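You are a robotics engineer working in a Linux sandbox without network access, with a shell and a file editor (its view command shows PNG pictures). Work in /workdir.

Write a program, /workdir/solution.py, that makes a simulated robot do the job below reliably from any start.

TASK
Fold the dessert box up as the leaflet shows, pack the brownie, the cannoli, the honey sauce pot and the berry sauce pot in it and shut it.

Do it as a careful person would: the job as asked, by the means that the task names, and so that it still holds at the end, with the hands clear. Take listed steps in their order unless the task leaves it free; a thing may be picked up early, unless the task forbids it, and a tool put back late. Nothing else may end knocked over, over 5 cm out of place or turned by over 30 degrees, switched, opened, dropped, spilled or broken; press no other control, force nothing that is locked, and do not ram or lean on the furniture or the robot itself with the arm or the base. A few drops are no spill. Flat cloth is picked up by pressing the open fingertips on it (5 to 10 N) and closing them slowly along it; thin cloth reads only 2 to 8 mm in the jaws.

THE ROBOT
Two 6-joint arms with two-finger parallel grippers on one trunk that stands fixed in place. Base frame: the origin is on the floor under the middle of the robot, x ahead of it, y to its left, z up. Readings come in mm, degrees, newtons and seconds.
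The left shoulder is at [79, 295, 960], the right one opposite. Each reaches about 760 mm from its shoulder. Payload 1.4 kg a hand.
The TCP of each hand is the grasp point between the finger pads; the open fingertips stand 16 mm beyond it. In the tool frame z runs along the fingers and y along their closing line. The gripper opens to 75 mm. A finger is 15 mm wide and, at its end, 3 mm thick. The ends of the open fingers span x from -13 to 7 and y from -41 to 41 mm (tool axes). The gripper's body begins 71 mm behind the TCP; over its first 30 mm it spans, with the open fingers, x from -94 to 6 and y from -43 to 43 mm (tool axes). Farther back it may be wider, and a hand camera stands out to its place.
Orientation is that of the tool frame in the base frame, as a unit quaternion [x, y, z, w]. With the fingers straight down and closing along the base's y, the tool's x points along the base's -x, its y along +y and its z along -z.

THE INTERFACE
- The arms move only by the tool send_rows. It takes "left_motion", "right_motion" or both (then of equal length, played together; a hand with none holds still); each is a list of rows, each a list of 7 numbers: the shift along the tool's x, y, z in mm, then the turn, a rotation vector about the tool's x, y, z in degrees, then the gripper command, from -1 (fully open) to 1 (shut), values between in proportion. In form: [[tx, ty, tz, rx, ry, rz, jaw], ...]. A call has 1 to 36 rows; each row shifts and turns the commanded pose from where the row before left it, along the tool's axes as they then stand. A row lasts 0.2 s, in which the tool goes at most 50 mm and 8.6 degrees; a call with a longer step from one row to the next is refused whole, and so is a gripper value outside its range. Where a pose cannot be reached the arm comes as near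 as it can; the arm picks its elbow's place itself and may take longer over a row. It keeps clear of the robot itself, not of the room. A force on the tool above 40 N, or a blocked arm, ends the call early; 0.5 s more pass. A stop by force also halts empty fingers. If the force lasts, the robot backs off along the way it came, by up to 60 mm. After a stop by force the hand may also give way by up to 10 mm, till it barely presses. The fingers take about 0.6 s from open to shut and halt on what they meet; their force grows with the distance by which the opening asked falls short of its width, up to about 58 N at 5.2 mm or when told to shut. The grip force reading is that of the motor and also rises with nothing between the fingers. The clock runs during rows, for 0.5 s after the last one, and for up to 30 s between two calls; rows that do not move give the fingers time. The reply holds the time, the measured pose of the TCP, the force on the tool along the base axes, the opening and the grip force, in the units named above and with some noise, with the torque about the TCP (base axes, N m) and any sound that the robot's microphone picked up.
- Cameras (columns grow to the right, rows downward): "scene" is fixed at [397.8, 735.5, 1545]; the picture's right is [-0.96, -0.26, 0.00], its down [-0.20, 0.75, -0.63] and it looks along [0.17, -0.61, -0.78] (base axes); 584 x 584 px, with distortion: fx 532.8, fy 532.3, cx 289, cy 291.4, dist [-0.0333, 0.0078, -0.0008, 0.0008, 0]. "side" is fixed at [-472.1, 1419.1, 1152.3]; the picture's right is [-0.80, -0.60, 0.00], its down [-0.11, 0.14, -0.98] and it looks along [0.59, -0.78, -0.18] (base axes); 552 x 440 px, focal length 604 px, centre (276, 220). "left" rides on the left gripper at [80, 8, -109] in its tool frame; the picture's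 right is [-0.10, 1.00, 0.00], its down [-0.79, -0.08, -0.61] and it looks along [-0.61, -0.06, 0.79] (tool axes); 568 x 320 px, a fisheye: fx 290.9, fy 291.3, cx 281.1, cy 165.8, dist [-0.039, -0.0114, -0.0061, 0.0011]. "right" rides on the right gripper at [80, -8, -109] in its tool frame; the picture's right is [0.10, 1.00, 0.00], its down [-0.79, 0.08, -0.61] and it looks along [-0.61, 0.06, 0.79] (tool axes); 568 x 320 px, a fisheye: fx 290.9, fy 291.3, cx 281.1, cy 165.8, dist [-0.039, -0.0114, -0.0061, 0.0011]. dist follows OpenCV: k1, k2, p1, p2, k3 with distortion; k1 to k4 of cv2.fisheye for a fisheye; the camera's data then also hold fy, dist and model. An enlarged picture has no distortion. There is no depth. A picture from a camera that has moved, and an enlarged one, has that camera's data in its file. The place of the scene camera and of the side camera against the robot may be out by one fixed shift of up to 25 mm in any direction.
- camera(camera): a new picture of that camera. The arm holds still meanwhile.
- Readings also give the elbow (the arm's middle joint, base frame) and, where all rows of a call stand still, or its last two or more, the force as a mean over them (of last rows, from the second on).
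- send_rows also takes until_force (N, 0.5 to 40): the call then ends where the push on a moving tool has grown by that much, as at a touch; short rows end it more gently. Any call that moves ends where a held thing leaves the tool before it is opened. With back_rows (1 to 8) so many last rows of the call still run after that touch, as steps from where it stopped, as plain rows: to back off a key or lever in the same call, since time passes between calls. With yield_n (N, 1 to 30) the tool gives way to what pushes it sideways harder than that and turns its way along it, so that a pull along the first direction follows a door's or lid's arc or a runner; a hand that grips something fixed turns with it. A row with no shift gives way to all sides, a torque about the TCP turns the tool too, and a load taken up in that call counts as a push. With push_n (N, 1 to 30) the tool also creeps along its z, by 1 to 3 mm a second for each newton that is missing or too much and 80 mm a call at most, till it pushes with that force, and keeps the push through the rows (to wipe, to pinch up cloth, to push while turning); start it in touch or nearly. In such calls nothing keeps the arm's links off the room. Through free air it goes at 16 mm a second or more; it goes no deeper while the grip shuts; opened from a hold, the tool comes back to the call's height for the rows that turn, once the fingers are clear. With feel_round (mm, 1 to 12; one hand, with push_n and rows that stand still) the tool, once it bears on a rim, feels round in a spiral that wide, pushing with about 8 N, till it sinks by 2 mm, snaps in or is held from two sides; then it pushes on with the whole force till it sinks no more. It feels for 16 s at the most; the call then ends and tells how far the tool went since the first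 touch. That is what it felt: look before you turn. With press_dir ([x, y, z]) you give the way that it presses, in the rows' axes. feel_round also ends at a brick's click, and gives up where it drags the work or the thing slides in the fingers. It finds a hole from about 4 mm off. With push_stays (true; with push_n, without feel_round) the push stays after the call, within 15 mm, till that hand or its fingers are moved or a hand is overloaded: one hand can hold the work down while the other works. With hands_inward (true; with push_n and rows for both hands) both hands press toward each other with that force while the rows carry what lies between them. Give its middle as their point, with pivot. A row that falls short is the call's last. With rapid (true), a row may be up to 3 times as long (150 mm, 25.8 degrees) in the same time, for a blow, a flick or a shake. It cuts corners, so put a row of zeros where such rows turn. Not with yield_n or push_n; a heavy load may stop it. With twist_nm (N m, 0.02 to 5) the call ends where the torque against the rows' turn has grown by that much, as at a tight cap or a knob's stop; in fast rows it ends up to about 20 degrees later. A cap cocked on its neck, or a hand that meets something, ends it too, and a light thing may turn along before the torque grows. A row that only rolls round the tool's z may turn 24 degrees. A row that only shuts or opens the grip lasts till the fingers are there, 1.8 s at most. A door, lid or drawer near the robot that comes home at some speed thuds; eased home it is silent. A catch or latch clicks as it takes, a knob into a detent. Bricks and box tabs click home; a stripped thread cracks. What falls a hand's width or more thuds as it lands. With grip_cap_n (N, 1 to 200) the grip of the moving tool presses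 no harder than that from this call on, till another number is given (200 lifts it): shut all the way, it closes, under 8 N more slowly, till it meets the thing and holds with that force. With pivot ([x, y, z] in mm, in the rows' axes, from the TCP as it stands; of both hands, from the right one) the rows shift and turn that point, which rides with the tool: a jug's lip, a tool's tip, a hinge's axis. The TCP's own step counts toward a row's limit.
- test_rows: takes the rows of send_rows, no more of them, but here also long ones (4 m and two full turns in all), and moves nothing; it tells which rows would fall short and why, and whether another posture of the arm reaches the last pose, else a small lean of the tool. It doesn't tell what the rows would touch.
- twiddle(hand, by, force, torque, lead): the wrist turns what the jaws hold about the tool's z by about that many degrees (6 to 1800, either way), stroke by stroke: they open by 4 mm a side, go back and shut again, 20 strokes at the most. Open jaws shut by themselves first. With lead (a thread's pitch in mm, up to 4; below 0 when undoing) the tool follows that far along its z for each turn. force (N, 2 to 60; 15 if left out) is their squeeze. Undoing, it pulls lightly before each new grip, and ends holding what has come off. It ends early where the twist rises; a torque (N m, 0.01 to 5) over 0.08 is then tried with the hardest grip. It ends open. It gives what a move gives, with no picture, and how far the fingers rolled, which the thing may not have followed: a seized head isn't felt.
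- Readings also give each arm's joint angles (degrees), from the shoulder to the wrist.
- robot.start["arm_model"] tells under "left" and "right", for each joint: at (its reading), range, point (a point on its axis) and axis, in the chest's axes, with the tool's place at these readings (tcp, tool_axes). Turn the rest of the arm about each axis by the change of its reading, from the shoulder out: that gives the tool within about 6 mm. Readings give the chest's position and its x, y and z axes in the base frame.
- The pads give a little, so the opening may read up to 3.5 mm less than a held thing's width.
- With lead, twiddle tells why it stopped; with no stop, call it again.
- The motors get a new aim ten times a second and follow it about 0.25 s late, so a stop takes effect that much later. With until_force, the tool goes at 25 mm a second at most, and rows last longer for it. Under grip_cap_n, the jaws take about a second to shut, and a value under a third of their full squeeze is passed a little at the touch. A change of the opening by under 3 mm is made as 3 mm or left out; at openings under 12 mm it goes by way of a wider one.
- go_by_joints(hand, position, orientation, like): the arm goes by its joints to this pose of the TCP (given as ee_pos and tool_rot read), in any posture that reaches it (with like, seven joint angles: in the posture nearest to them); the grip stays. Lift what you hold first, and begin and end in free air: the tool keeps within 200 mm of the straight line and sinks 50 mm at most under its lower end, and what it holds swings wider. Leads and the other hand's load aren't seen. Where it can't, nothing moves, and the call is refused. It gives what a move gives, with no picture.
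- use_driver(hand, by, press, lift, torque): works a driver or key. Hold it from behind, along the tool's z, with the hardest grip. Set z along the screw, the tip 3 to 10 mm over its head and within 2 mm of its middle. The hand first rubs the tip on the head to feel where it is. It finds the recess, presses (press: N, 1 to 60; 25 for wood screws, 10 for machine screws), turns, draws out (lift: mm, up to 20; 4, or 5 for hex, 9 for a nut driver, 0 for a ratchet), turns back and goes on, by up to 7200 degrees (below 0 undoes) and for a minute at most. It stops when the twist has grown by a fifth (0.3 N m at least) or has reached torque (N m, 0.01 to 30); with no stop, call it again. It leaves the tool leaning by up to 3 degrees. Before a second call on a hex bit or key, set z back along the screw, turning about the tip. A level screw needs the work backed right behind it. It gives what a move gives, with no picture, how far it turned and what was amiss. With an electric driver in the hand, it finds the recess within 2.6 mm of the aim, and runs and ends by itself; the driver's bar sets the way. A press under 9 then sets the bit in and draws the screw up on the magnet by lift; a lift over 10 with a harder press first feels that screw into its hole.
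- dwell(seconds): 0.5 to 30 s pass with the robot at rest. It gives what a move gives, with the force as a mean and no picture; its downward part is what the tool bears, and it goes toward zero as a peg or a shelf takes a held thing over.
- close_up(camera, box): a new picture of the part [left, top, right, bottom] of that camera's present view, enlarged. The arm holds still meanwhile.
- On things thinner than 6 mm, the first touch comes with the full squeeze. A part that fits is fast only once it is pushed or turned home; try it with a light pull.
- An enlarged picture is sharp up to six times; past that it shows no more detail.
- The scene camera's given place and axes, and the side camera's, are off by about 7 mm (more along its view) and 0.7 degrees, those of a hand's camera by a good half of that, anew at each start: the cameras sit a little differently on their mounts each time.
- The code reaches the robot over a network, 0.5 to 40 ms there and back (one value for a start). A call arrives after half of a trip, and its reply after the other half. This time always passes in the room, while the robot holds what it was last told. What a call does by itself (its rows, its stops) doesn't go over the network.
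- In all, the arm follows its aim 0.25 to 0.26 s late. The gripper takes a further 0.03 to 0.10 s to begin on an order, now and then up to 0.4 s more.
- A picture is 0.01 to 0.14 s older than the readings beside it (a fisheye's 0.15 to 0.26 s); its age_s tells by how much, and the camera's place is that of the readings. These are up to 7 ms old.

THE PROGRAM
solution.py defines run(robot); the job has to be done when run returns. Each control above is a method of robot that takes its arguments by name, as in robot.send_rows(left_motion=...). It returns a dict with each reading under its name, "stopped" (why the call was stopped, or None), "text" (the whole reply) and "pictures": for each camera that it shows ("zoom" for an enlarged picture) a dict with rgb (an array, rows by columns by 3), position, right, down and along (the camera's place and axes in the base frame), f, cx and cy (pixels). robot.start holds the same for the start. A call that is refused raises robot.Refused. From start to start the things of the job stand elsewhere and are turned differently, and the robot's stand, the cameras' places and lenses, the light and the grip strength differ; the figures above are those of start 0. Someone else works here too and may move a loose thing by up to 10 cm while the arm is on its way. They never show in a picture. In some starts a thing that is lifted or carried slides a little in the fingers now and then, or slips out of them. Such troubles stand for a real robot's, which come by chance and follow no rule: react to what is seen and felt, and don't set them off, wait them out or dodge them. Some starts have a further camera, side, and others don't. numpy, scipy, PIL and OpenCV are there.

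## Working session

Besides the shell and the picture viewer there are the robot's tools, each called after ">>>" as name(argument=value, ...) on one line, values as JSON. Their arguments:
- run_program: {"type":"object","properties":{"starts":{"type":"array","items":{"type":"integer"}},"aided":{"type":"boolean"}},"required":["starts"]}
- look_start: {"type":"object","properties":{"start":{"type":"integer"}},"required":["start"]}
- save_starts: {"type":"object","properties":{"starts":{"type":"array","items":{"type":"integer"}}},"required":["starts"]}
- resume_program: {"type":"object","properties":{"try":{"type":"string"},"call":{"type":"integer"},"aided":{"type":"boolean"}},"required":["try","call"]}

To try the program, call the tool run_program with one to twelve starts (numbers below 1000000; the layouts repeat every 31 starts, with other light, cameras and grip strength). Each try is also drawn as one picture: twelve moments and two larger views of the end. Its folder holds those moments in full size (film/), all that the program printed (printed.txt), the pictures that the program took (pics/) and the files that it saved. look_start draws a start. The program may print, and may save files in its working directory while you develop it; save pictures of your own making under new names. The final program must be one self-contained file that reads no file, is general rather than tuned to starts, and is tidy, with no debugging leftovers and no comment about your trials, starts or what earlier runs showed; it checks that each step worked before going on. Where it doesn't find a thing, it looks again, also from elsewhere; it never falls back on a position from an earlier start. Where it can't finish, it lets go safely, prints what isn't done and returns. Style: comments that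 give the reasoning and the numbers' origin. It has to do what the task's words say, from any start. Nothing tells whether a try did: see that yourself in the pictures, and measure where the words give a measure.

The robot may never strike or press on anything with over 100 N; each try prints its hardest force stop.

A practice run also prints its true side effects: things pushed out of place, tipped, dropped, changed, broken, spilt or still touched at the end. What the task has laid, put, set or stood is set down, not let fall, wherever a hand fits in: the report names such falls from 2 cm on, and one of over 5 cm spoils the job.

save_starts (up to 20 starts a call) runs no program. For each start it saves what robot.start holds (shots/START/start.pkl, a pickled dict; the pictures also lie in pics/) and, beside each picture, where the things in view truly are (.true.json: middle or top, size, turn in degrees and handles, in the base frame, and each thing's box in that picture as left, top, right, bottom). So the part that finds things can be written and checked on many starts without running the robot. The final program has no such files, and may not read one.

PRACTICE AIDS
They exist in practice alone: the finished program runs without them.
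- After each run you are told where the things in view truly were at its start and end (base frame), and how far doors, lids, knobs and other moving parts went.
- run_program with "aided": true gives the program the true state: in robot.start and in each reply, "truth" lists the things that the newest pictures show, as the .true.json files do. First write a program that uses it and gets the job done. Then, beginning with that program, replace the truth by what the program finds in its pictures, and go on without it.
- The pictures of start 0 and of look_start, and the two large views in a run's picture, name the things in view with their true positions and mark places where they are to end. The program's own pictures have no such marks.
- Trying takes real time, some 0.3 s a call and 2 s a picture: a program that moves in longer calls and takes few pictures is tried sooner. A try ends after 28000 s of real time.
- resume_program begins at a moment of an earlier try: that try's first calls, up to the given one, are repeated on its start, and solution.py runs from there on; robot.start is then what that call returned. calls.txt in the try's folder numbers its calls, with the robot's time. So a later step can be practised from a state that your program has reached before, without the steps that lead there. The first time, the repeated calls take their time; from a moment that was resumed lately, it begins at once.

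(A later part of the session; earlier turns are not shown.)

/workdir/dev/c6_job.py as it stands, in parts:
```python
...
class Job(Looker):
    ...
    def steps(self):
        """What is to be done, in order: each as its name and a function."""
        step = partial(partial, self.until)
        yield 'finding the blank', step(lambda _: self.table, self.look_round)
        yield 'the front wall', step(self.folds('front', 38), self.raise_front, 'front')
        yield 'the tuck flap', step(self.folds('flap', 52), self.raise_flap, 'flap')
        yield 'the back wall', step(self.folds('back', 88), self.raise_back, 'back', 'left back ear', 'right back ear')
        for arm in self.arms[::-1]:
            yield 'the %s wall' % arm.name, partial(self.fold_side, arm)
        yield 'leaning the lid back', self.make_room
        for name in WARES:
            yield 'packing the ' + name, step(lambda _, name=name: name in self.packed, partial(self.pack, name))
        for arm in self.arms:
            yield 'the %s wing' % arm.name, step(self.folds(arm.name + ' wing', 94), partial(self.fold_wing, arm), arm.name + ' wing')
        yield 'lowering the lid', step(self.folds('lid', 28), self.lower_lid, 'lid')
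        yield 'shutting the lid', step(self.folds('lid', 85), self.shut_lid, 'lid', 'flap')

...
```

```bash
cd /workdir; cat dev/c0_core.py; cat dev/my.sh; sed -n 1,60p dev/lg.py
```

```text
"""Fold the dessert box, pack it and shut it.

Lengths are in mm, angles in degrees and forces in N. The arms are soft and their readings some
degrees off, so they are first calibrated against the flat blank, and forces are made by aiming
beyond the goal. The box is too light to stay put: one hand holds it while the other folds, and
it is slid to wherever both reach best. After each fold, a model of the box is fitted to the
pictures, and a fold that has not taken is made again.
"""
import re
from collections import namedtuple
from functools import partial
from itertools import product

import cv2
import numpy as np
from scipy.ndimage import map_coordinates
from scipy.optimize import least_squares
from scipy.sparse.csgraph import dijkstra
from scipy.spatial.distance import cdist

X, Y, Z = np.eye(3)
SIDES = {'left': 1, 'right': -1}
TABLE = 740.0      # height of the table top; the hands are calibrated against what lies on it
CARD = 2.8         # thickness of the board


class Failed(Exception):
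    """A step could not be brought to its end."""


# ---------------------------------------------------------------- geometry

def unit(v):
    v = np.asarray(v, float)
    return v / np.linalg.norm(v)


def cross(a, b):
    a, b = np.asarray(a, float), np.asarray(b, float)
    return a[..., [1, 2, 0]] * b[..., [2, 0, 1]] - a[..., [2, 0, 1]] * b[..., [1, 2, 0]]


def turn(w):
    """Rotation matrix of a rotation vector in degrees."""
    return cv2.Rodrigues(np.radians(np.asarray(w, float)))[0]


def rot(axis, deg):
    return turn(unit(axis) * deg)


def rotvec(R):
    """Rotation vector in degrees of a rotation matrix."""
    v = np.array([R[2, 1] - R[1, 2], R[0, 2] - R[2, 0], R[1, 0] - R[0, 1]]) / 2
    s, c = np.sqrt(v @ v), (np.trace(R) - 1) / 2
    if s < 1e-6:
        return np.degrees(v if c > 0 else cv2.Rodrigues(R)[0].ravel())
    return np.degrees(v * np.arctan2(s, c) / s)


def from_quat(q):
    x, y, z, w = unit(q)
    return np.array([[1 - 2 * (y * y + z * z), 2 * (x * y - z * w), 2 * (x * z + y * w)],
                     [2 * (x * y + z * w), 1 - 2 * (x * x + z * z), 2 * (y * z - x * w)],
                     [2 * (x * z - y * w), 2 * (y * z + x * w), 1 - 2 * (x * x + y * y)]])


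def axes(z, x):
    """Tool orientation with the fingers along z and their straight edge towards x."""
    z, x = unit(z), np.asarray(x, float)
    x = unit(x - z * (x @ z))
    return np.column_stack([x, cross(z, x), z])


def sin(deg):
    return np.sin(np.radians(deg))


def cos(deg):
    return np.cos(np.radians(deg))


def azimuth(v):
    return np.degrees(np.arctan2(v[1], v[0]))


DOWN = axes(-Z, -X)


def leaning(towards, tilt, roll=0):
    """Tool orientation whose fingers point down and by `tilt` to this azimuth; unrolled, the
    camera is on the side that the fingers point away from."""
    return rot(Z, towards) @ rot(Y, -tilt) @ rot(Z, roll) @ DOWN


def astride(out, tilt, side, along=0):
    """Tool orientation whose jaws close in the upright plane through `out`. The fingers point
    down, by `tilt` against `out` and by `along` out of that plane; `side` is that of the camera."""
    axis = cross(Z, out)
    return rot(axis, tilt) @ rot(out, along) @ axes(-Z, side * axis)


# ---------------------------------------------------------------- arms

JOINTS = [0, 1, 3, 4, 5, 6]     # the readings list seven joints, of which the third is fixed
TIP = 16.0                      # the fingertips stand this far beyond the TCP
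# A joint rests short of its aim by friction / stiffness (degrees); the aim leads it by as much.
SLACK = np.array([0.3, 1.6, 0.95, 1.2, 0.95, 1.0])
# Stiffness of the joints (N m / rad), from how far they give under a known push.
STIFF = np.array([80, 80, 80, 10, 10, 10.0])
MOST_LEAD = 135, 17.5   # mm, degrees; from 150 and 20 on, the robot takes the arm for blocked
NO_FORCE = np.zeros(6)
FLEX = 0.1      # the links give by this share more, which the motors' readings do not show
# Unknown errors of an arm and their likely size: six joint zeros (degrees), shift (mm) and turn
# of the whole arm against the table, shift and turn of the camera on its mount.
ERRORS = np.array([2, 2, 2, 3, 3, 3, 15, 15, 10, .7, .7, 2, 3, 3, 3, .4, .4, .4])
MIDDLE = np.array([400, 100, TABLE])    # the point that this turn is about


class Arm:
    """Kinematics of one arm. Poses are those of the point midway between the fingertips."""

    def __init__(self, name, start):
        self.name, self.side = name, SIDES[name]
        model = start['arm_model'][name]
        chest, origin = np.array(start['chest axes']).T, np.array(start['chest position'])
        self.at = np.array(model['at'])[JOINTS]
        self.limits = np.array(model['range'])[JOINTS]
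        self.points = np.array(model['point'])[JOINTS] @ chest.T + origin
        self.axes = np.array([unit(chest @ a) for a in np.array(model['axis'])[JOINTS]])
        tool = chest @ np.array(model['tool_axes']).T
        self.R0 = axes(tool[:, 2], tool[:, 0])
        self.p0 = chest @ model['tcp'] + origin + TIP * self.R0[:, 2]
        self.errors = np.zeros(len(ERRORS))
        self.read(start)
        camera, (p, R) = View(start['pictures'][name]), self.reading
        self.mount = R.T @ (camera.p - p), R.T @ camera.R
        self.aim = self.reading         # the commanded pose, which the rows shift and turn
        self.goal = self.q.copy()       # where the joints are meant to be
        self.way = np.zeros(6)          # the way each joint last went
        self.trim = np.zeros(6)         # what the readings have shown to be missing in the aim
        self.force = np.zeros(6)
        self.gap = self.width
        self.lost = False               # whether the robot has changed the commanded pose
        self.load = np.zeros((0, 4))    # balls that fill what the hand carries

    def read(self, reply):
        R = from_quat(reply[self.name + '_tool_rot'])
        self.reading = np.array(reply[self.name + '_ee_pos']) + TIP * R[:, 2], R
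        self.q = np.array(reply[self.name + '_joint angles'], float)[JOINTS]
        self.width = reply[self.name + '_grip_width']
        self.felt = np.array(reply[self.name + '_force'])

    def chain(self, q):
        """Pose as the robot reckons it, with each joint's place and axis."""
        R, t = np.eye(3), np.zeros(3)
        P, A = np.zeros((6, 3)), np.zeros((6, 3))
        for i in range(6):
            P[i], A[i] = R @ self.points[i] + t, R @ self.axes[i]
            R = R @ turn(self.axes[i] * (q[i] - self.at[i]))
            t = P[i] - R @ self.points[i]
        return R @ self.p0 + t, R @ self.R0, P, A

    def true(self, q, errors=None):
        """The same with the calibrated errors put in."""
        e = self.errors if errors is None else errors
        p, R, P, A = self.chain(q + e[:6])
        W = turn(e[9:12])
        shift = MIDDLE + e[6:9] - W @ MIDDLE
        return W @ p + shift, W @ R, P @ W.T + shift, A @ W.T

    def pose(self):
        return self.true(self.q - FLEX * self.lead(self.q, self.force))[:2]

    def missing(self):
        """The further force that would bring the fingertips from where they are to their goal."""
        p, _, P, A = self.true(self.goal)
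        J = cross(A, p - P).T
        return np.linalg.solve(J / (1000 * STIFF) @ J.T + 0.3 * np.eye(3), p - self.pose()[0])

    def solve(self, p, R, q, errors=None):
        """Joint readings that put the fingertips at (p, R), or None if out of range."""
        q = np.array(q, float)
        for _ in range(25):
            p0, R0, P, A = self.true(q, errors)
            miss = np.r_[p - p0, 200 * np.radians(rotvec(R @ R0.T))]
            if np.abs(miss).max() < 0.05:
                return q
            J = np.vstack([cross(A, p0 - P).T, 200 * A.T])
            step = np.degrees(np.linalg.solve(J.T @ J + 25 * np.eye(6), J.T @ miss))
            q = np.clip(q + step * min(1, 25 / np.abs(step).max()), *self.limits.T)
        return None

    def room(self, q):
        """Degrees left to the nearest joint limit; the stretched elbow counts as one."""
        return min((q - self.limits[:, 0]).min(), (self.limits[:, 1] - q).min(), q[2] - 22)

    def lead(self, q, force):
        """How far the aim must lie beyond the joints for the fingertips to exert this force (N) and
        moment (N mm)."""
        p, _, P, A = self.true(q)
        return np.degrees((cross(A, p - P) @ force[:3] + A @ force[3:]) / 1000 / STIFF)

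    def trace(self, path, speed):
        """Joint goals, one for each row, through the poses (p, R[, gap[, force]]) of a path."""
        q, gap, force = self.goal, self.gap, self.force
        p, R = self.true(q)[:2]
        steps = []
        for pose in path:
            p1, R1 = np.asarray(pose[0], float), pose[1]
            gap1 = gap if len(pose) < 3 or pose[2] is None else pose[2]
            force1 = np.r_[pose[3] if len(pose) > 3 else [], np.zeros(6)][:6]
            w = rotvec(R1 @ R.T)
            n = int(np.ceil(max(np.linalg.norm(p1 - p) / (0.2 * speed), np.linalg.norm(w) / min(7, speed / 12),
                                np.linalg.norm((force1 - force)[:3]) / 5, 1e-6)))
            for t in np.arange(1, n + 1) / n:
                q = self.solve(p + t * (p1 - p), turn(t * w) @ R, q)
                if q is None:
                    raise Failed('the %s arm does not reach %s' % (self.name, np.round(p1)))
                steps.append((q, gap1, force + t * (force1 - force)))
            p, R, gap, force = p1, R1, gap1, force1
        return self.eased(steps)

    def eased(self, steps):
        """A joint that is stopped short coasts on through its friction; so a long last step comes in three."""
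        (q0, _, force0), (q, gap, force) = ([(self.goal, None, self.force)] + steps)[-2:]
        shares = (0.55, 0.85, 1) if np.abs(q - q0)[:3].max() > 1.2 else (1,)
        return steps[:-1] + [(q0 + t * (q - q0), gap, force0 + t * (force - force0)) for t in shares]

    def rows(self, steps):
        """Rows that lead the joints to these goals against their friction."""
        rows = []
        for q, gap, force in steps:
            change = q - self.goal
            way = np.where(np.abs(change) > 0.08, np.sign(change), self.way)
            self.trim[way != self.way] = 0
            self.goal, self.way, self.gap, self.force = q, way, gap, force
            lead, (p, R) = (1 + FLEX) * self.lead(q, force), self.chain(q)[:2]
            for share in np.arange(1, 0, -0.03):
                aim = q + way * SLACK + self.trim + share * lead
                p1, R1 = self.chain(np.clip(aim, self.limits[:, 0] + 2, self.limits[:, 1] - 2))[:2]
                if np.linalg.norm(p1 - p) < MOST_LEAD[0] and np.linalg.norm(rotvec(R1 @ R.T)) < MOST_LEAD[1]:
                    break
            p, R = self.aim
            shift, w = (p1 - TIP * R1[:, 2]) - (p - TIP * R[:, 2]), rotvec(R.T @ R1)
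            n = int(np.ceil(max(np.linalg.norm(shift) / 49, np.linalg.norm(w) / 8.5, 1e-6)))
            for i in range(n):
                rows.append([float(v) for v in (*(R @ turn(w * i / n)).T @ shift / n, *w / n,
                                                np.clip(1 - gap / 37.5, -1, 1))])
            self.aim = p1, R1
        return rows


class Rig:
    """The robot: moves the arms along paths and takes pictures."""

    def __init__(self, robot):
        self.robot = robot
        self.left, self.right = Arm('left', robot.start), Arm('right', robot.start)
        self.arms = (self.left, self.right)
        self.reply = robot.start
        self.clicks = 0

    def other(self, arm):
        return self.right if arm is self.left else self.left

    def send(self, steps, persist=False, **options):
        """Play steps (joint goals, gap, force) for the arms given. With `persist`, go on after the
        jolt of card that snaps through, which the robot feels as a blow."""
        count = max(map(len, steps.values()))
        steps = {arm: s + s[-1:] * (count - len(s)) for arm, s in steps.items()}
        done = resumed = 0
        while done < count:
            rows, index = {arm: [] for arm in steps}, []
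            while done + len(set(index)) < count and len(index) < 32:
                i = done + len(set(index))
                new = {arm: arm.rows([s[i]]) for arm, s in steps.items()}
                most = max(map(len, new.values()))
                for arm, r in new.items():
                    rows[arm] += r + [[0.0] * 6 + r[-1][6:]] * (most - len(r))
                index += [i] * most
            before = {arm: arm.reading for arm in self.arms}
            self.reply = self.robot.send_rows(**{a.name + '_motion': r for a, r in rows.items()}, **options)
            text, stopped = self.reply['text'], self.reply['stopped']
            self.clicks += text.count('click')
            for arm in self.arms:
                arm.read(self.reply)
            done = index[-1] + 1
            short = [arm for arm in rows if arm.name + ' hand out of reach' in text]
            if not stopped and not short:
                continue
            meant = {arm: (arm.goal, arm.gap, arm.force) for arm in self.arms}
            for arm in self.arms if stopped else short:     # the measured pose has become the commanded one
                arm.aim, arm.goal, arm.lost = arm.reading if arm in rows else before[arm], arm.q.copy(), True
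                arm.way, arm.trim, arm.force = np.zeros(6), np.zeros(6), np.zeros(6)
            row = re.search(r'row (\d+).*(left the tool|blocked%s)' % ('|passed its limit' if persist else ''), stopped or '')
            if not row or resumed > 3 or any(len(arm.load) for arm in rows):
                raise Failed(stopped or 'out of reach')
            # Card that slides out of the jaws is no fault, nor is a soft arm that lags. Go on from
            # that row; the stop has let both hands go slack, so build their forces up anew.
            done = min(index[min(int(row[1]), len(index)) - 1], count - 1)
            steps = {**{arm: [m] * count for arm, m in meant.items() if m[2].any()}, **steps}
            n = int(max(np.linalg.norm(s[done][2][:3]) for s in steps.values()) / 4) + 1
            steps = {arm: [(*s[done][:2], s[done][2] * (i + 1) / n) for i in range(n)] + s[done + 1:]
                     for arm, s in steps.items()}
            count, done, resumed = n + count - done - 1, 0, resumed + 1

    def regain(self, arm):
        """Command the pose that the hand has, so that the commanded pose is known again."""
        reply, name = self.reply, arm.name
        try:
            self.reply = self.robot.go_by_joints(hand=name, position=reply[name + '_ee_pos'],
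                                                 orientation=reply[name + '_tool_rot'],
                                                 like=reply[name + '_joint angles'])
        except self.robot.Refused:
            return
        arm.aim, arm.goal, arm.way, arm.lost = arm.reading, arm.q.copy(), np.zeros(6), False
        arm.read(self.reply)

    def move(self, paths, speed=200, wait=0, **options):
        """Play a path for each of the arms given; wait adds rows at rest."""
        steps = {arm: arm.trace(path, speed) for arm, path in paths.items()}
        self.send({arm: s + s[-1:] * wait for arm, s in steps.items()}, **options)

    def dwell(self, seconds):
        self.reply = self.robot.dwell(seconds=seconds)
        for arm in self.arms:
            arm.read(self.reply)

    def push(self, arm, paths, speed=100, most=26):
        """Play paths against a spring: each makes up for the force that the last one lacked."""
        extra = np.zeros(6)
        for path in paths:
            path = [(p, R, gap, force + extra) for p, R, gap, force in path]
            path = [(p, R, gap, force * min(1, most / (np.linalg.norm(force[:3]) + 1e-6))) for p, R, gap, force in path]
            self.move({arm: path}, speed)
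            extra[:3] += 0.7 * arm.missing()

    def bear(self, arm, step, wait, **options):
        """Change the force on the spot. The aim leads the joints the way of that force, or their
        friction would take 10 N of it."""
        lead = arm.lead(arm.goal, step[3])
        arm.way = np.where(np.abs(lead) > 1, np.sign(lead), arm.way)
        self.move({arm: [step]}, 45, wait=wait, **options)

    def swing(self, arm, goals, gap=None, wait=0):
        """Go through these joint readings in straight lines in joint space."""
        line = [arm.goal]
        for q in goals:
            n = 1
            while True:     # as few rows as keep each within the robot's limits
                leg = [line[-1] + (q - line[-1]) * t for t in np.arange(n + 1) / n]
                poses = [arm.chain(v)[:2] for v in leg]
                worst = max(max(np.linalg.norm(b[0] - a[0]) / 45, np.linalg.norm(rotvec(b[1] @ a[1].T)) / 8)
                            for a, b in zip(poses, poses[1:]))
                if worst <= 1:
                    break
                n = max(n + 1, int(n * worst))
            line += leg[1:]
        steps = arm.eased([(v, arm.gap if gap is None else gap, NO_FORCE) for v in line[1:]])
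        self.send({arm: steps + steps[-1:] * wait})

    def settle(self, arm, within=2):
        """Work the joints that rest off their goal closer to it. Only for a hand in free air."""
        for _ in range(3):
            if np.linalg.norm(arm.true(arm.goal)[0] - arm.pose()[0]) < within:
                return
            miss = arm.goal - arm.q
            way = np.where(np.abs(miss) > 0.15, np.sign(miss), arm.way)
            arm.trim = np.clip(np.where(way == arm.way, arm.trim + 0.8 * miss, 0), -1.5, 1.5)
            arm.way = way
            self.send({arm: [(arm.goal, arm.gap, arm.force)]})

    def let_go(self, arm, gap, back=70):
        """Open the jaws, creeping back meanwhile so that they come off the card, and draw away."""
        p, R = arm.true(arm.goal)[:2]
        for far in (back, 0.7 * back, 0.4 * back, 4):       # as far as the arm can
            try:
                steps = arm.trace([(p - d * R[:, 2], R, gap) for d in (1, 2, 3, 4, far)], 150)
            except Failed:
                continue
            return self.send({arm: steps})
        raise Failed('the %s hand cannot draw back' % arm.name)

    def look(self, arm):
        """A picture from this hand's camera, with what is needed to place it."""
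        return hand_view(arm, self.robot.camera(camera=arm.name)['pictures'][arm.name])


# ---------------------------------------------------------------- cameras

class View:
    """A picture with the place of its camera; the columns of R are right, down and along."""

    def __init__(self, picture):
        self.rgb = picture['rgb']
        self.p = np.array(picture['position'], float)
        self.R = np.column_stack([picture[k] for k in ('right', 'down', 'along')]).astype(float)
        self.f = np.array([picture['f'], picture.get('fy', picture['f'])])
        self.centre = np.array([picture['cx'], picture['cy']])
        self.dist = picture.get('dist')
        self.fisheye = picture.get('model') == 'fisheye'
        self.smooth = cv2.GaussianBlur(self.rgb.astype(np.float32), (0, 0), 0.7)

    def project(self, points, place=None):
        p, R = place or (self.p, self.R)
        x, y, z = np.moveaxis((points - p) @ R, -1, 0)
        k = self.dist
        if self.fisheye:
            r = np.hypot(x, y) + 1e-9
            t = np.arctan2(r, z)
            t2 = np.minimum(t, 1.3) ** 2
            s = t * (1 + t2 * (k[0] + t2 * (k[1] + t2 * (k[2] + t2 * k[3])))) / r
            a, b = x * s, y * s
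        else:
            z = np.maximum(z, 1e-3)
            a, b = x / z, y / z
            if k is not None:
                r2 = np.minimum(a * a + b * b, 1.5)
                g = 1 + r2 * (k[0] + r2 * (k[1] + r2 * k[4]))
                a, b = (a * g + 2 * k[2] * a * b + k[3] * (r2 + 2 * a * a),
                        b * g + k[2] * (r2 + 2 * b * b) + 2 * k[3] * a * b)
        return np.stack([a, b], -1) * self.f + self.centre

    def inside(self, pixels, margin=3):
        size = np.array(self.rgb.shape[1::-1])
        return ((pixels > margin) & (pixels < size - 1 - margin)).all(-1)

    def colours(self, pixels):
        return np.stack([map_coordinates(self.smooth[..., k], [pixels[..., 1], pixels[..., 0]], order=1)
                         for k in range(3)], -1)


def hand_view(arm, picture):
    view = View(picture)
    R = view.R @ arm.mount[1].T      # the camera's given place tells where the hand was read to be
    view.name, view.arm = arm.name, arm
    view.q = arm.solve(view.p - R @ arm.mount[0], R, arm.q, np.zeros(len(ERRORS)))
    if view.q is None:
        view.q = arm.q.copy()
    view.p, view.R = camera_place(view, arm.errors)
    return view


def camera_place(view, errors):
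    p, R = view.arm.true(view.q, errors)[:2]
    return p + R @ (view.arm.mount[0] + errors[12:15]), R @ turn(errors[15:18]) @ view.arm.mount[1]


# ---------------------------------------------------------------- clearance

def hand_balls(gap, side):
    """Balls (x, y, z, radius) that fill the hand, from the fingertips, in tool axes."""
    balls = []
    for s in (-1, 1):
        y = gap / 2
        balls += [(x, s * (y + dy), z, r) for x, dy, z, r in (
            (4, 2, -2, 2.5), (-3, 2, -2, 2.5), (3, 3, -14, 4), (-14, 3, -14, 4), (1, 5, -30, 6), (-13, 5, -30, 6),
            (-27, 5, -30, 6), (-1, 9, -47, 8), (-21, 9, -47, 8), (-41, 9, -47, 8),
            (-5, 14, -67, 12), (-31, 14, -67, 12), (-57, 14, -69, 12), (-84, 14, -74, 10))]
        balls += [(x, s * 30, -93, 15) for x in (-8, -44, -80)]
    balls += [(-8, 0, -93, 15), (-88, 0, -103, 20), (-44, 0, -120, 31), (-44, 0, -155, 31),
              (10, 4 * side, -148, 7), (35, 5 * side, -146, 7), (60, 6 * side, -143, 7), (90, 8 * side, -138, 21)]
    return np.array(balls, float)


def arm_balls(arm, q, gap):
    """Centres and radii of balls that fill the hand and the arm. The forearm is cranked at the elbow."""
    p, R, P, A = arm.true(q)
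    hand = np.vstack([hand_balls(gap, arm.side), arm.load])
    wrist = P[4] + A[4] * ((P[5] - P[4]) @ A[4])     # where the last two axes meet
    crank = P[2] + 62 * unit(cross(P[3] - P[2], A[2]))
    link = [(wrist, 33), (wrist + 1.2 * (P[4] - wrist), 33), (P[3] + 12 * A[3], 35), (P[3] - 12 * A[3], 35)]
    link += [(P[3] + t * (crank - P[3]), 30 + 10 * t) for t in (0.17, 0.34, 0.51, 0.68, 0.85)] + [((P[2] + crank) / 2, 55)]
    link += [(P[2] + t * (P[1] - P[2]), 38) for t in (0.1, 0.3, 0.5, 0.7)]
    return (np.vstack([hand[:, :3] @ R.T + p, [c for c, _ in link]]), np.r_[hand[:, 3], [r for _, r in link]])
#!/bin/bash
# my.sh run start [from-heading]
f=/workdir/runs/$(printf %03d $1)_start$2/my.txt; echo "== $2"
sed -n "/^# ${3:-the}/,\$p" $f | sed 's/the commanded pose is now the.*//; s/(the readings are.*//; s/\[ */[/g; s/  */ /g; s/\. / /g; s/\.\]/]/g; s/off \[-\?[01] -\?[01] -\?[01]\] //; s/ until box//; s/stopped in row/row/' | grep -v '^trying again: row' | cut -c1-${W:-130} | uniq
"""lg.py run start first last [l|r|lr] [finger dir e.g. -x]: per-call log in the true box frame"""
exec(open('/workdir/dev/env.py').read())
d=glob.glob('/workdir/runs/%03d_start%s'%(int(sys.argv[1]),sys.argv[2]))[0]; L=pickle.load(open(d+'/log.pkl','rb')); a,b=int(sys.argv[3]),int(sys.argv[4]); hands=sys.argv[5] if len(sys.argv)>5 else 'lr'
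fin={'-x':-X,'x':X,'y':Y,'-y':-Y}.get(sys.argv[6]) if len(sys.argv)>6 else None
SHORT={'front':'F','back':'B','lid':'lid','flap':'tk'}
for n in SIDES: SHORT.update({n+' '+v:n[0]+k for k,v in dict(fe='front ear',be='back ear',O='outer',T='top',I='inner',w='wing').items()})
T=L[-1].get('T')
if T is None: T=np.array([float(v) for v in re.search(r'T \[(.*?)\]',open(d+'/printed.txt').read())[1].split()])
st=start(int(sys.argv[2])); sp=glob.glob('/workdir/dev/ck/%s_*.pkl'%sys.argv[2]); st=pickle.load(open(sp[0],'rb'))['start'] if sp else st
A={n:Arm(n,st) for n in SIDES}; prev={}; pb=None; I=lambda v:'('+','.join('%d'%round(x) for x in v)+')'
for e in L:
    if e['n']<a-1 or e['n']>b: continue
    t=e['box']; box=Box((*(rot(Z,T[2])@(np.array([*t[:2],TABLE])-MIDDLE)+MIDDLE)[:2]+T[:2],t[3]+T[2])); out='%d %.0f %s:%d '%(e['n'],e['t'],*e['where'][0])
    for n,arm in A.items():
        if n[0] not in hands: continue
        arm.goal,arm.force,arm.gap,arm.errors=e['arms'][n]; arm.read(e['r']); g=arm.true(arm.goal)
        out+='%s%s e%s/%d f%s F%s w%.0f '%(n[0].upper(),I(box.tip(arm,fin)),I((arm.pose()[0]-g[0])@box.R),np.linalg.norm(rotvec(arm.pose()[1]@g[1].T)),I(arm.force[:3]@box.R),I(arm.felt@box.R),arm.width)
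    cur='box%s%s'%(I(box.place),' t%s'%t[4] if t[4] else '')
    if cur!=pb: out+=cur
    pb=cur; out+=''.join(' %s=%.0f'%(SHORT[k],v) for k,v in e['angles'].items() if abs(v-prev.get(k,v))>1.5)
    for k,v in e['angles'].items():
        if abs(v-prev.get(k,1e9))>1.5: prev[k]=v
    if e['n']>=a: print(out)
```

```bash
cd /workdir; for s in 102 117 118 121 122 123; do W=120 dev/my.sh 74 $s "the front" | grep -E "^(==|#|trying|Stopped|The box|row)" | cut -c1-110 | tr '\n' '|' | sed 's/# the //g; s/# //g; s/packing the //g'; echo; echo; done; cat runs/074_start115/printed.txt | head -30; ls runs/074_start115
```

```text
== 102|front wall|tuck flap|back wall|right wall|left wall|leaning the lid back|brownie|cannoli|honey sauce pot|berry sauce pot|left wing|right wing|lowering the lid|shutting the lid|

== 117|front wall|tuck flap|back wall|right wall|trying again: the side flap has caught on the wing|left wall|leaning the lid back|brownie|cannoli|honey sauce pot|berry sauce pot|left wing|right wing|trying again: the pinch on the front wall is 0 mm wide|lowering the lid|shutting the lid|

== 118|front wall|tuck flap|back wall|right wall|trying again: the side flap has caught on the wing|left wall|leaning the lid back|brownie|cannoli|honey sauce pot|trying again: the honey sauce pot is not where it was|berry sauce pot|left wing|right wing|lowering the lid|shutting the lid|

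== 121|front wall|tuck flap|back wall|right wall|left wall|leaning the lid back|brownie|cannoli|honey sauce pot|berry sauce pot|left wing|trying again: the pinch on the right wall is 0 mm wide|trying again: the pinch on the right wall is 0 mm wide|trying again: the pinch on the right wall is 0 mm wide|right wing|trying again: the box has slipped out of the hand|lowering the lid|shutting the lid|

== 122|front wall|tuck flap|back wall|right wall|left wall|leaning the lid back|brownie|cannoli|honey sauce pot|berry sauce pot|left wing|trying again: the pinch on the right wall is 0 mm wide|trying again: the pinch on the right wall is 0 mm wide|trying again: the pinch on the right wall is 0 mm wide|right wing|lowering the lid|shutting the lid|

== 123|front wall|trying again: the finger has slipped off the edge of the card|trying again: the finger has slipped off the edge of the card|trying again: the finger has slipped off the edge of the card|trying again: the finger has slipped off the edge of the card|tuck flap|trying again: the finger has slipped off the edge of the card|back wall|right wall|left wall|leaning the lid back|brownie|cannoli|honey sauce pot|berry sauce pot|left wing|right wing|lowering the lid|shutting the lid|

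calls.txt
film
film.png
log.pkl
my.txt
pics
printed.txt
see001.pkl
see002.pkl
see003.pkl
see004.pkl
see005.pkl
see006.pkl
solution.py
```

```bash
cd /workdir; cat dev/dbg.py; cat dev/env.py; cat dev/c2_flat.py
```

```text
# ================================================================ development harness
import pickle, os, time, glob, sys, traceback
np.set_printoptions(precision=1, suppress=True, linewidth=200)
SH={'front wall':'F','back wall':'B','right front ear':'rfe','left front ear':'lfe','right back ear':'rbe','left back ear':'lbe','right outer wall':'rO','left outer wall':'lO','right wall top':'rT','left wall top':'lT','right inner wall':'rI','left inner wall':'lI','lid':'lid','tuck flap':'tuck','right lid wing':'rw','left lid wing':'lw'}
LONG={'F':'front','B':'back','lid':'lid','tuck':'flap'}
for n in ('left','right'): LONG.update({n[0]+k:n+' '+v for k,v in dict(fe='front ear',be='back ear',O='outer',T='top',I='inner',w='wing').items()})
SHORT={v:k for k,v in LONG.items()}
import builtins
def print(*a,**k):
    with open('my.txt','a') as f: builtins.print(*a,file=f)
def startno(): return int(re.findall(r'start(\d+)',os.getcwd())[-1])
def pack_view(v):
    d={k:x for k,x in v.__dict__.items() if k not in('smooth','arm','rgb') and not k.startswith('_')}; d['png']=cv2.imencode('.png',v.rgb)[1]
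    if hasattr(v,'arm'): d['name']=v.arm.name
    return d
class Proxy:
    def __init__(s,robot): s.r=robot; s.n=0; s.start=robot.start; s.Refused=robot.Refused; s.things={}; s.angles={}; s.when={}; s.log=[]; s.t=robot.start.get('time_s',0); s.job=None; s.take(robot.start)
    def take(s,r):
        for t in r.get('truth',[]):
            s.things[t['name']]=t
            if 'now' in t and t['name'][12:] in SH: k=LONG[SH[t['name'][12:]]]; s.angles[k]=t['now']; s.when[k]=s.n
    def __getattr__(s,k):
        f=getattr(s.r,k)
        def g(**kw):
            s.n+=1; r=f(**kw); s.take(r); s.t=r.get('time_s',s.t)
            if 'left_ee_pos' in r and s.job:
                fr=sys._getframe(1); names=[]
                while fr: names.append((fr.f_code.co_name,fr.f_lineno)); fr=fr.f_back
                where=[n for n in names if n[0] not in('send','move','swing','push','dwell','settle')][:2]; b=s.things.get('dessert box',{})
                s.log.append(dict(n=s.n,t=s.t,where=where,angles=dict(s.angles),box=(*b.get('centre',()),b.get('yaw',0)+90,b.get('tilt')),believed=s.job.box and s.job.box.place,T=s.job.T,
                    wares={k:(*s.things[k]['centre'],s.things[k]['yaw'],s.things[k].get('tilt')) for k in WARES if k in s.things},
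                    r={k:v for k,v in r.items() if k not in('pictures','truth','text')},arms={a.name:(a.goal,a.force,a.gap,a.errors) for a in s.job.arms}))
                extra=[x for x in r['text'].split('\n') if x and not x.startswith(('left_','right_','chest','time_s','left joints','right joints','stops so far','truth'))]
                if extra: print('  !!',s.n,where[0][0],*[e[:110] for e in extra])
            return r
        return g
class Lab(Job):
    TRUTH=True; DATA=True; STOP=None
    def __init__(s,robot):
        s.no=startno(); px=Proxy(robot); s.index=0; s.T=np.zeros(3); s.count=0; s.aided='truth' in robot.start
        if px.t>0.01:
            fs=[f for f in sorted(glob.glob('/workdir/dev/ck/%d_*.pkl'%s.no),key=os.path.getmtime) if abs(float(f.split('_')[-1][:-4])-px.t)<0.3]
            ck=pickle.load(open(fs[-1],'rb')); cur=px.start; px.start=ck.pop('start'); Job.__init__(s,px); s.reply=cur; px.n=ck.pop('n'); px.angles={**ck.pop('true_angles'),**px.angles}
            for a in s.arms: a.__dict__.update(ck.pop(a.name)); a.read(cur)
            s.box=Box(*ck.pop('box')); s.table=Table.__new__(Table); s.table.__dict__.update(ck.pop('table')); g=ck.pop('grip')
            if g: s.grip=Grip.__new__(Grip); s.grip.__dict__.update(g); s.grip.arm=getattr(s,g['arm'])
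            s.__dict__.update(ck)
        else: Job.__init__(s,px)
        px.job=s
    def state(s):
        ck={k:v for k,v in s.__dict__.items() if k not in('robot','left','right','arms','reply','fixed','box','table','grip','aided','no') and not k.startswith('_')}
        ck.update(n=s.robot.n,true_angles=s.robot.angles,box=(s.box.place,s.box.angles),table=s.table and s.table.__dict__,grip=s.grip and {**s.grip.__dict__,'arm':s.grip.arm.name},**{a.name:dict(a.__dict__) for a in s.arms})
        return ck
    def mark(s):
        s.dwell(0.5); os.makedirs('/workdir/dev/ck',exist_ok=True)
        pickle.dump({**s.state(),'start':s.robot.start},open('/workdir/dev/ck/%d_%d_%.1f.pkl'%(s.no,s.index,s.robot.t),'wb')); pickle.dump(s.robot.log,open('log.pkl','wb'))
        return 'call %d t%.0f'%(s.robot.n,s.robot.t)
    def ours(s,xy,yaw): return (*(rot(Z,s.T[2])@(np.array([*xy[:2],TABLE])-MIDDLE)+MIDDLE)[:2]+s.T[:2],yaw+s.T[2])
    def true_box(s):
        b=s.robot.things['dessert box']; return Box(s.ours(b['centre'],b['yaw']+90),{**s.box.angles,**{k:v for k,v in s.robot.angles.items() if s.robot.when.get(k,-9)>=s._n0}})
    def true_ware(s,name):
        t=s.robot.things[name]; x,y,yaw=s.ours(t['centre'],t['yaw']); return np.array([x,y,t['foot_top_z'][0]]),yaw
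    def record(s,kind,views,**more):
        if not s.DATA: return
        st=s.state(); st.pop('table'); s.count+=1
        pickle.dump(dict(kind=kind,views=[pack_view(v) for v in views],state=st,things=dict(s.robot.things),age={k:s.robot.n-v for k,v in s.robot.when.items()},**more),open('see%03d.pkl'%s.count,'wb'))
    def look_round(s):
        t=time.process_time(); Job.look_round(s)
        if s.aided:
            b=s.robot.things['dessert box']; s.T=np.array([0,0,s.box.place[2]-b['yaw']-90.]); s.T[:2]=s.box.place[:2]-s.ours(b['centre'],0)[:2]
        print('found',s.box.place,'T',s.T,'edge',s.table.edge,list(s.mounts),'cpu %.0f'%(time.process_time()-t))
        cv2.imwrite('table.png',np.uint8(np.clip(s.table.field*2+100,0,255))[::-1,::-1])
    def survey(s,arm,postures,views):
        Job.survey(s,arm,postures,views)
        if len(views)>3: s.record('survey',views)
    def evidence(s,view): s._views.append(view); return Job.evidence(s,view)
    def sense(s,moved=(),stay=False):
        s._n0=s.robot.n; prior=s.box; s._views=[]; t=time.process_time(); fits=[]; g=globals(); real=g['fit_box']
        def spy(*a): out=real(*a); fits.append((a,out)); return out
        g['fit_box']=spy
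        try: Job.sense(s,moved,stay)
        finally: g['fit_box']=real
        (ev,_,_,loose,*wide),(_,leads)=fits[-1]; box=s.box; true=s.true_box() if s.aided else box; who=sys._getframe(1).f_code.co_name; fresh=lambda k:s.robot.when.get(k,-9)>=s.robot.n-len(s.mounts)
        s.box=prior; s.record('sense',[e.view for e in ev],creases=list(moved),loose=loose,true=(true.place,true.angles),got=(box.place,box.angles)); s.box=box
        def bend(b,k): return b.angles[k]+(b.angles[k.replace('inner','top')] if 'inner' in k else 0)
        show=[k for k in PANELS if k!='floor' and 'top' not in k and (k.replace('inner','outer') in moved or abs(bend(box,k)-bend(prior,k))>9 or fresh(k) and abs(bend(true,k)-bend(box,k))>9)]
        err=box.place-true.place; off=box.place-prior.place
        if who!='approach' or show or np.abs(err).max()>4 or np.abs(off).max()>6:
            print(' ',s.count,who,'(%d,%d,%d)'%tuple(box.place),'off(%d,%d,%d)'%tuple(off.round()),'ERR(%d,%d,%d)'%tuple(err.round()) if np.abs(err*[1,1,2]).max()>4 else '',
              *['%s=%.0f%s'%(SHORT[k],bend(box,k),'[%.0f%s]'%(bend(true,k),'?'*(not fresh(k))) if abs(bend(true,k)-bend(box,k))>6 else '') for k in show],
              'h%d'%(len(ev)-len(s.mounts))*(len(ev)>len(s.mounts)),'WIDE'*len(wide),'lead%.0f'%min(leads.values())*bool(min(leads.values())<5),*([s.mark()] if who=='attempt' else []))
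    def spot(s,name,view,middle,reach):
        res=[]; g=globals(); real=g['find_ware']
        def spy(*a): out=real(*a); res.append(out); return out
        g['find_ware']=spy
        try: ok=Job.spot(s,name,view,middle,reach)
        finally: g['find_ware']=real
        sc,foot,yaw=res[-1]; true=s.true_ware(name) if s.aided and name in s.robot.things else (foot,yaw); m=90 if name=='brownie' else 180
        if getattr(s,'_last',None) is not view: s._last=view; s.record('find',[view],name=name,true={k:s.true_ware(k) for k in WARES if s.aided and k in s.robot.things})
        print('   spot',s.count,name[:5],view.name,'%.2f'%sc,'' if ok else 'NO',foot is not None and (foot-true[0]).round(),'' if 'pot' in name or foot is None else round((yaw-true[1]+m/2)%m-m/2))
        return ok
    def site(s,liked,rate):
        sc={}
        def r(b): v=rate(b); sc[tuple(b.place)]=v[0]; return v
        out=Job.site(s,liked,r)
        if np.abs(out[0]-s.box.place).max()>1: print('  site (%d,%d,%d) %.0f/%.0f n%d'%(*out[0],sc[tuple(out[0])],s.table.room_for(s.box.at(out[0])),len(sc)))
        return out
    def best(s,plan):
        if plan.score<0: print('  [%s %.0f]'%(sys._getframe(1).f_code.co_name,plan.score))
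        return Job.best(s,plan)
def run(robot):
    job=LAB(robot); steps=list(job.steps())
    try:
        for job.index in range(job.index,len(steps)):
            name,step=steps[job.index]
            if job.STOP==name: return
            print('#',name,flush=True); step()
        print('DONE'); job.finish()
    except (Failed,robot.Refused) as why: print('STOPPED',why); job.finish()
    except Exception: print(traceback.format_exc()[-900:])
    finally: pickle.dump(job.robot.log,open('log.pkl','wb'))
LAB=Lab
import sys,pickle,json,glob,time
for _f in sorted(glob.glob('/workdir/dev/c[0-9]_*.py')): exec(compile(open(_f).read(),_f,'exec'))
exec(open('/workdir/dev/lay.py').read())
np.set_printoptions(precision=1,suppress=True,linewidth=200)
def start(s):
    st=pickle.load(open(f'/workdir/shots/{s%31}/start.pkl','rb')); st['truth']=list(things(s).values()); return st
_st=start(21); LA,RA=Arm('left',_st),Arm('right',_st)
def made(**more):
    A={'front':90,'back':90,'lid':0,'flap':66}
    for n in SIDES: A.update({n+' front ear':90,n+' back ear':90,n+' outer':90,n+' top':90,n+' inner':90})
    return Box((0,0,0)).folded({**A,**more})


# ---------------------------------------------------------------- seeing the flat blank and the table

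# Left half of the blank's cut outline; only the stretches with bare table beside them.
RIM = [[(-129.5, 11), (-129.5, 101)], [(-127.7, 103), (-126.5, 135.6), (-112.4, 160.8), (-70.3, 160.8)],
       [(-61.4, 171.3), (-59.4, 239.4), (-47.5, 239.4)], [(-18.8, 239.4), (18.8, 239.4)],
       [(47.5, 239.4), (59.4, 239.4), (61.4, 171.3)],
       [(70.3, 160.8), (112.4, 160.8), (126.5, 135.6), (127.7, 107)],
       [(139.6, 111.9), (151.5, 125.7), (168.3, 138.6), (185.1, 148), (226.7, 148), (249, 94)],
       [(256.4, 88.1), (292, 88.1)], [(314.8, 65.3), (314.8, 0)]]
CELL = 4        # side of a cell of the table's map
GRID = np.stack([*np.mgrid[100:1000:CELL, -700:900:CELL], np.full((900 // CELL, 1600 // CELL), TABLE)], -1)


def rim_points(box):
    """Points along the outline on the card's upper face, and the outward direction at each."""
    points, normals = (np.vstack(v) for v in zip(*(edge_points(line, 6) for line in RIM)))
    points, normals = (np.vstack([v, v * [1, -1, 1]]) for v in (points + CARD / 2 * Z, normals))
    return box(points), normals @ box.R.T


def tint(colour):
    """How much bluer than red a colour is. The table has about 0.38 more of it than the card, in
    light and shade and whatever the camera's colour cast."""
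    return np.log((colour[..., 2] + 5) / (colour[..., 0] + 5))


def sort_colours(colour, parting):
    """Which colours are those of the table, and which those of the card; `parting` is the tint between them."""
    red, green, blue = np.moveaxis(colour, -1, 0)
    bluer, greener = tint(colour) - parting, np.log((green + 5) / np.sqrt((red + 5) * (blue + 5)))
    plain = (green > 55) & (np.abs(greener) < 0.13)
    return plain & (bluer > 0), plain & (bluer < 0) & (bluer > -0.4)


def from_above(view, grid=GRID):
    """The picture as it falls on the cells of a map; black where it does not."""
    pixels = view.project(grid)
    ahead = (grid - view.p) @ view.R[:, 2] > 0.4 * np.linalg.norm(grid - view.p, axis=2)
    return view.colours(pixels) * (view.inside(pixels) & ahead)[..., None]


def covered(box):
    """The cells of the table's map that lie under the box."""
    mask = np.zeros(GRID.shape[:2], np.uint8)
    for name, (*_, outline) in PANELS.items():
        corners = box.on(name, [(x, y, 0) for x, y in outline])
        cv2.fillPoly(mask, [np.int32((corners - GRID[0, 0])[:, 1::-1] / CELL * 16)], 1, shift=4)
    return mask


def find_blank(views):
    """The place where the blank's shape has most card inside it and most table round it."""
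    cards, tables = np.zeros((2, *GRID.shape[:2]), np.float32)
    for colour in map(from_above, views):
        blue = tint(colour)[(colour[..., 1] > 90) & (tint(colour) > 0.12)]
        if len(blue) > 500:
            table, card = sort_colours(colour, np.median(blue) - 0.15)
            cards, tables = cards + (card & (colour[..., 1] > 130)), tables + table
    evidence, best = (cards - tables) / np.maximum(cards + tables, 1), (0, None)
    i, j, half = 112, 200, 90       # a cell in the middle of the map, and the blank's reach from it
    for yaw in range(-180, 180, 3):
        shape = covered(Box((*GRID[i, j, :2], yaw)))[i - half:i + half + 1, j - half:j + half + 1]
        pattern = 3.0 * shape - 2.0 * cv2.dilate(shape, np.ones((13, 13), np.uint8))
        fit = cv2.filter2D(evidence, -1, pattern.astype(np.float32), borderType=cv2.BORDER_CONSTANT)
        if fit.max() > best[0]:
            best = fit.max(), Box((*GRID.reshape(-1, 3)[fit.argmax(), :2], yaw))
    return best[1]


def find_rim(view, points, normals, reach):
    """Look across each model point for the step from pale card to the bluer table."""
    pixels = view.project(points)
    along = view.project(points + cross(normals, Z)) - pixels
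    across = along[:, ::-1] * [-1, 1] / np.linalg.norm(along, axis=1)[:, None]
    across *= np.sign((across * (view.project(points + normals) - pixels)).sum(1))[:, None]
    s = np.arange(-reach - 2, reach + 2.01, 0.5)
    colour = view.colours(pixels[:, None] + across[:, None] * s[:, None])
    inner, outer = colour[:, :-8], colour[:, 8:]
    step = (colour[:, 2:-6, 0] - colour[:, 6:-2, 0]) * (
        (inner.min(-1) > 70) & (tint(inner) < 0.2) & (tint(outer) > np.maximum(tint(inner) + 0.12, 0.05)))
    i, k = np.arange(len(points)), np.clip(step.argmax(1), 1, step.shape[1] - 2)
    a, b, c = step[i, k - 1], step[i, k], step[i, k + 1]
    fine = np.where((a > 0) & (c > 0), 0.25 * (a - c) / (a - 2 * b + c - 1e-6), 0)
    found = pixels + across * (s[4:-4][k] + np.clip(fine, -0.5, 0.5))[:, None]
    return found, across, (b > 15) & view.inside(pixels, 4)


def fit_camera(view, box, reaches=(25, 16, 8, 4, 3), doubt=(10, 4)):
    """Move the camera till the blank's outline lies on the picture; keeps the points that agree."""
    points, normals = rim_points(box)
    p0, R0, x = view.p, view.R, np.zeros(6)
    for reach in reaches:
        found, across, ok = find_rim(view, points, normals, reach)

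        def misses(x):
            pixels = view.project(points[ok], (p0 + x[:3], turn(x[3:]) @ R0))
            return np.r_[((pixels - found[ok]) * across[ok]).sum(1), x / np.repeat(doubt, 3)]
        fit = least_squares(misses, x, loss='cauchy', f_scale=max(0.5, reach / 5))
        x = fit.x
        view.p, view.R = p0 + x[:3], turn(x[3:]) @ R0
    seen = ok.sum()
    ok[ok] = np.abs(fit.fun[:-6]) < 1
    if ok.sum() < max(40, 0.8 * seen):
        view.p, view.R = p0, R0
        return False
    view.rim = box.local(points[ok]), found[ok], across[ok]
    view.parting = np.median(tint(view.colours(found[ok] - 5 * across[ok])) + tint(view.colours(found[ok] + 5 * across[ok]))) / 2
    return True


def calibrate(arm, views, box):
    """Find the arm's errors from its pictures of the blank; returns what is left, in pixels."""
    def misses(errors):
        out = [errors / ERRORS]
        for view in views:
            points, found, across = view.rim
            miss = ((view.project(box(points), camera_place(view, errors)) - found) * across).sum(1)
            out.append(miss * np.sqrt(12 / len(miss)))     # play in the joints: a picture is worth 12 points
        return np.concatenate(out)
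    fit = least_squares(misses, arm.errors, x_scale=ERRORS)
    arm.errors = fit.x
    return np.sqrt((fit.fun[len(ERRORS):] ** 2).sum() / 12 / len(views))


class Table:
    """Where the table is bare, and where its near edge runs."""

    def __init__(self, blue, box):
        blue = cv2.morphologyEx(blue.astype(np.uint8), cv2.MORPH_OPEN, np.ones((3, 3), np.uint8))
        near = np.abs(GRID[0, :, 1] - box.p[1]) < 450
        self.edge = np.percentile(GRID[blue[:, near & blue.any(0)].argmax(0), 0, 0], 25)
        free = blue | cv2.dilate(covered(box), np.ones((5, 5), np.uint8)) | (GRID[..., 0] < self.edge + 12)
        # Specks that are too small to be things are glare.
        taken = cv2.morphologyEx(1 - free.astype(np.uint8), cv2.MORPH_OPEN, np.ones((5, 5), np.uint8))
        self.field = CELL * (cv2.distanceTransform(1 - taken, cv2.DIST_L2, 5) - cv2.distanceTransform(taken, cv2.DIST_L2, 5))

    def clearance(self, points):
        """Distance of points from the other things. These count as high as the board (14) at their
        rim, and as the board with its load (38) from 15 mm farther in."""
        beside = map_coordinates(self.field, ((points - GRID[0, 0])[:, :2] / CELL).T, order=1, mode='nearest')
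        steps = [(beside + inset, points[:, 2] - TABLE - height) for inset, height in ((0, 14), (15, 38))]
        return np.min([np.where(up > 0, np.hypot(np.maximum(d, 0), up), d) for d, up in steps], 0)

    def room_for(self, box):
        """Clearance of the box from the other things; its floor may jut 15 mm over the edge."""
        corners = box([(x, y, 0) for x, y in PANELS['floor'][3]])
        return min(self.clearance(box.outline()).min(), corners[:, 0].min() - self.edge + 35)
```

```bash
cd /workdir; for s in 121 122 99; do W=130 dev/my.sh 74 $s "the left wing" | grep -v spot; done
```

```text
== 121
# the left wing
trying again: the pinch on the right wall is 0 mm wide
 49 attempt (418,163,32) off(29,32,8) ERR(-3,-6,-3) lw=-4 rw=-16[0] call 446 t776
 50 approach (420,170,34) off(3,7,3) rw=-2 
trying again: the pinch on the right wall is 0 mm wide
 51 attempt (432,182,40) off(15,19,9) lw=0 rw=0 call 456 t787
 site (410,130,22) 13/30 n10
trying again: the pinch on the right wall is 0 mm wide
 53 attempt (451,220,56) off(18,38,16) lw=1 WIDE call 466 t801
 site (410,130,22) 12/30 n10
 55 arrange (412,131,21) off(3,1,0) 
 56 attempt (404,126,24) off(-8,-5,2) lw=29 call 494 t844
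 site (395,110,10) 10/20 n11
 57 arrange (408,110,9) off(13,0,-1) 
 58 attempt (409,102,7) off(2,-8,-2) lw=99 call 514 t881
# the right wing
 59 release (413,103,6) off(4,1,-1) 
 !! 529 carry row 6 (left hand): the held thing left the tool; 
 61 arrange (432,72,10) off(23,-30,3) 
trying again: the box has slipped out of the hand
 62 attempt (406,81,0) off(-26,9,-9) rw=35[26] h2 call 559 t954
 site (435,130,-20) 15/31 n2
 63 approach (406,81,0) off(0,0,0) rw=48 
 64 arrange (414,104,-19) off(-21,-26,1) 
 65 attempt (404,107,-23) off(-10,3,-5) rw=38[29] call 589 t1006
 site (435,130,-20) 12/31 n2
 66 arrange (412,119,-21) off(-23,-11,-1) 
 67 attempt (415,118,-20) off(3,0,1) rw=100 call 610 t1045
# lowering the lid
 68 release (422,107,-23) off(7,-12,-3) 
 70 attempt (422,107,-23) off(-1,0,0) lid=42 call 625 t1075
# shutting the lid
 72 attempt (418,112,-27) off(-4,5,-4) lid=57 tuck=69[62] rw=88[102] call 648 t1114
 [shut_lid -2]
 73 approach (418,112,-27) off(0,0,0) rw=91[102] 
 74 attempt (407,122,-32) off(-10,10,-4) lid=92 tuck=85 lw=92[102] rw=92[102] call 671 t1152
DONE
== 122
# the left wing
trying again: the pinch on the right wall is 0 mm wide
 46 attempt (492,77,23) off(47,33,14) lw=-2 WIDE call 440 t741
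 !! 444 take row 3 (right hand): the force on the tool passed its limit at 40 N 
 48 attempt (495,82,25) off(4,5,2) lw=-2 call 448 t748
 site (410,90,10) 16/76 n1
trying again: the pinch on the right wall is 0 mm wide
 50 attempt (518,104,36) off(23,21,11) lw=1 call 459 t759
 site (410,90,10) 16/76 n1
trying again: the pinch on the right wall is 0 mm wide
 52 attempt (533,120,45) off(15,17,10) lw=-1 call 469 t769
 site (410,90,10) 16/76 n1
 54 arrange (411,89,9) off(1,-1,0) 
 55 attempt (402,83,12) off(-9,-6,2) lw=30 h1 call 501 t817
 site (425,110,16) 15/82 n5
 56 arrange (425,108,16) off(0,-1,1) 
 57 attempt (425,108,17) off(0,0,1) lw=100 h1 call 525 t858
# the right wing
 site (435,110,-20) 17/79 n2
 58 release (426,108,17) off(1,0,0) 
 60 release (434,112,-19) off(0,2,0) 
 62 arrange (446,100,-16) off(12,-10,4) 
 !! 564 fold_wing row 2 (left hand): the force on the tool passed its limit at 40 N 
 63 attempt (449,99,-14) off(3,0,1) rw=66 h1 call 574 t924
 64 attempt (450,99,-14) off(1,0,1) rw=100 h1 call 594 t956
# lowering the lid
 65 release (458,87,-16) off(8,-12,-2) 
 67 attempt (462,86,-17) off(4,-1,-1) lid=39 call 611 t988
# shutting the lid
 69 attempt (446,94,-19) off(-16,8,-2) lid=91 tuck=105[88] rw=92[102] h1 call 638 t1034
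DONE
== 99
# the left wing
trying again: the pinch on the right wall is 0 mm wide
 55 attempt (417,130,33) off(43,43,15) lw=2 h1 WIDE call 502 t873
 57 arrange (417,136,33) off(0,5,0) 
 58 attempt (409,132,38) off(-8,-4,5) lw=29 h1 call 532 t917
 site (410,90,10) 12/27 n1
 59 arrange (422,89,9) off(13,0,0) 
 60 attempt (414,82,10) off(-8,-7,1) lw=43 call 552 t953
 site (440,110,16) 15/41 n11
 61 arrange (440,111,16) off(1,2,0) 
 62 attempt (436,108,20) off(-4,-3,4) lw=47 h1 call 576 t996
 site (470,110,28) 12/26 n23
 63 arrange (467,117,29) off(-3,8,2) 
 64 attempt (461,111,32) off(-5,-6,3) lw=47 h1 call 601 t1039
 site (485,110,22) 11/28 n22
 65 arrange (484,113,23) off(0,4,1) 
 66 attempt (483,111,25) off(-1,-2,2) lw=47 h1 call 626 t1082
STOPPED it did not take in 6 tries
 67 release (479,109,23) off(-4,-3,-2) 
```

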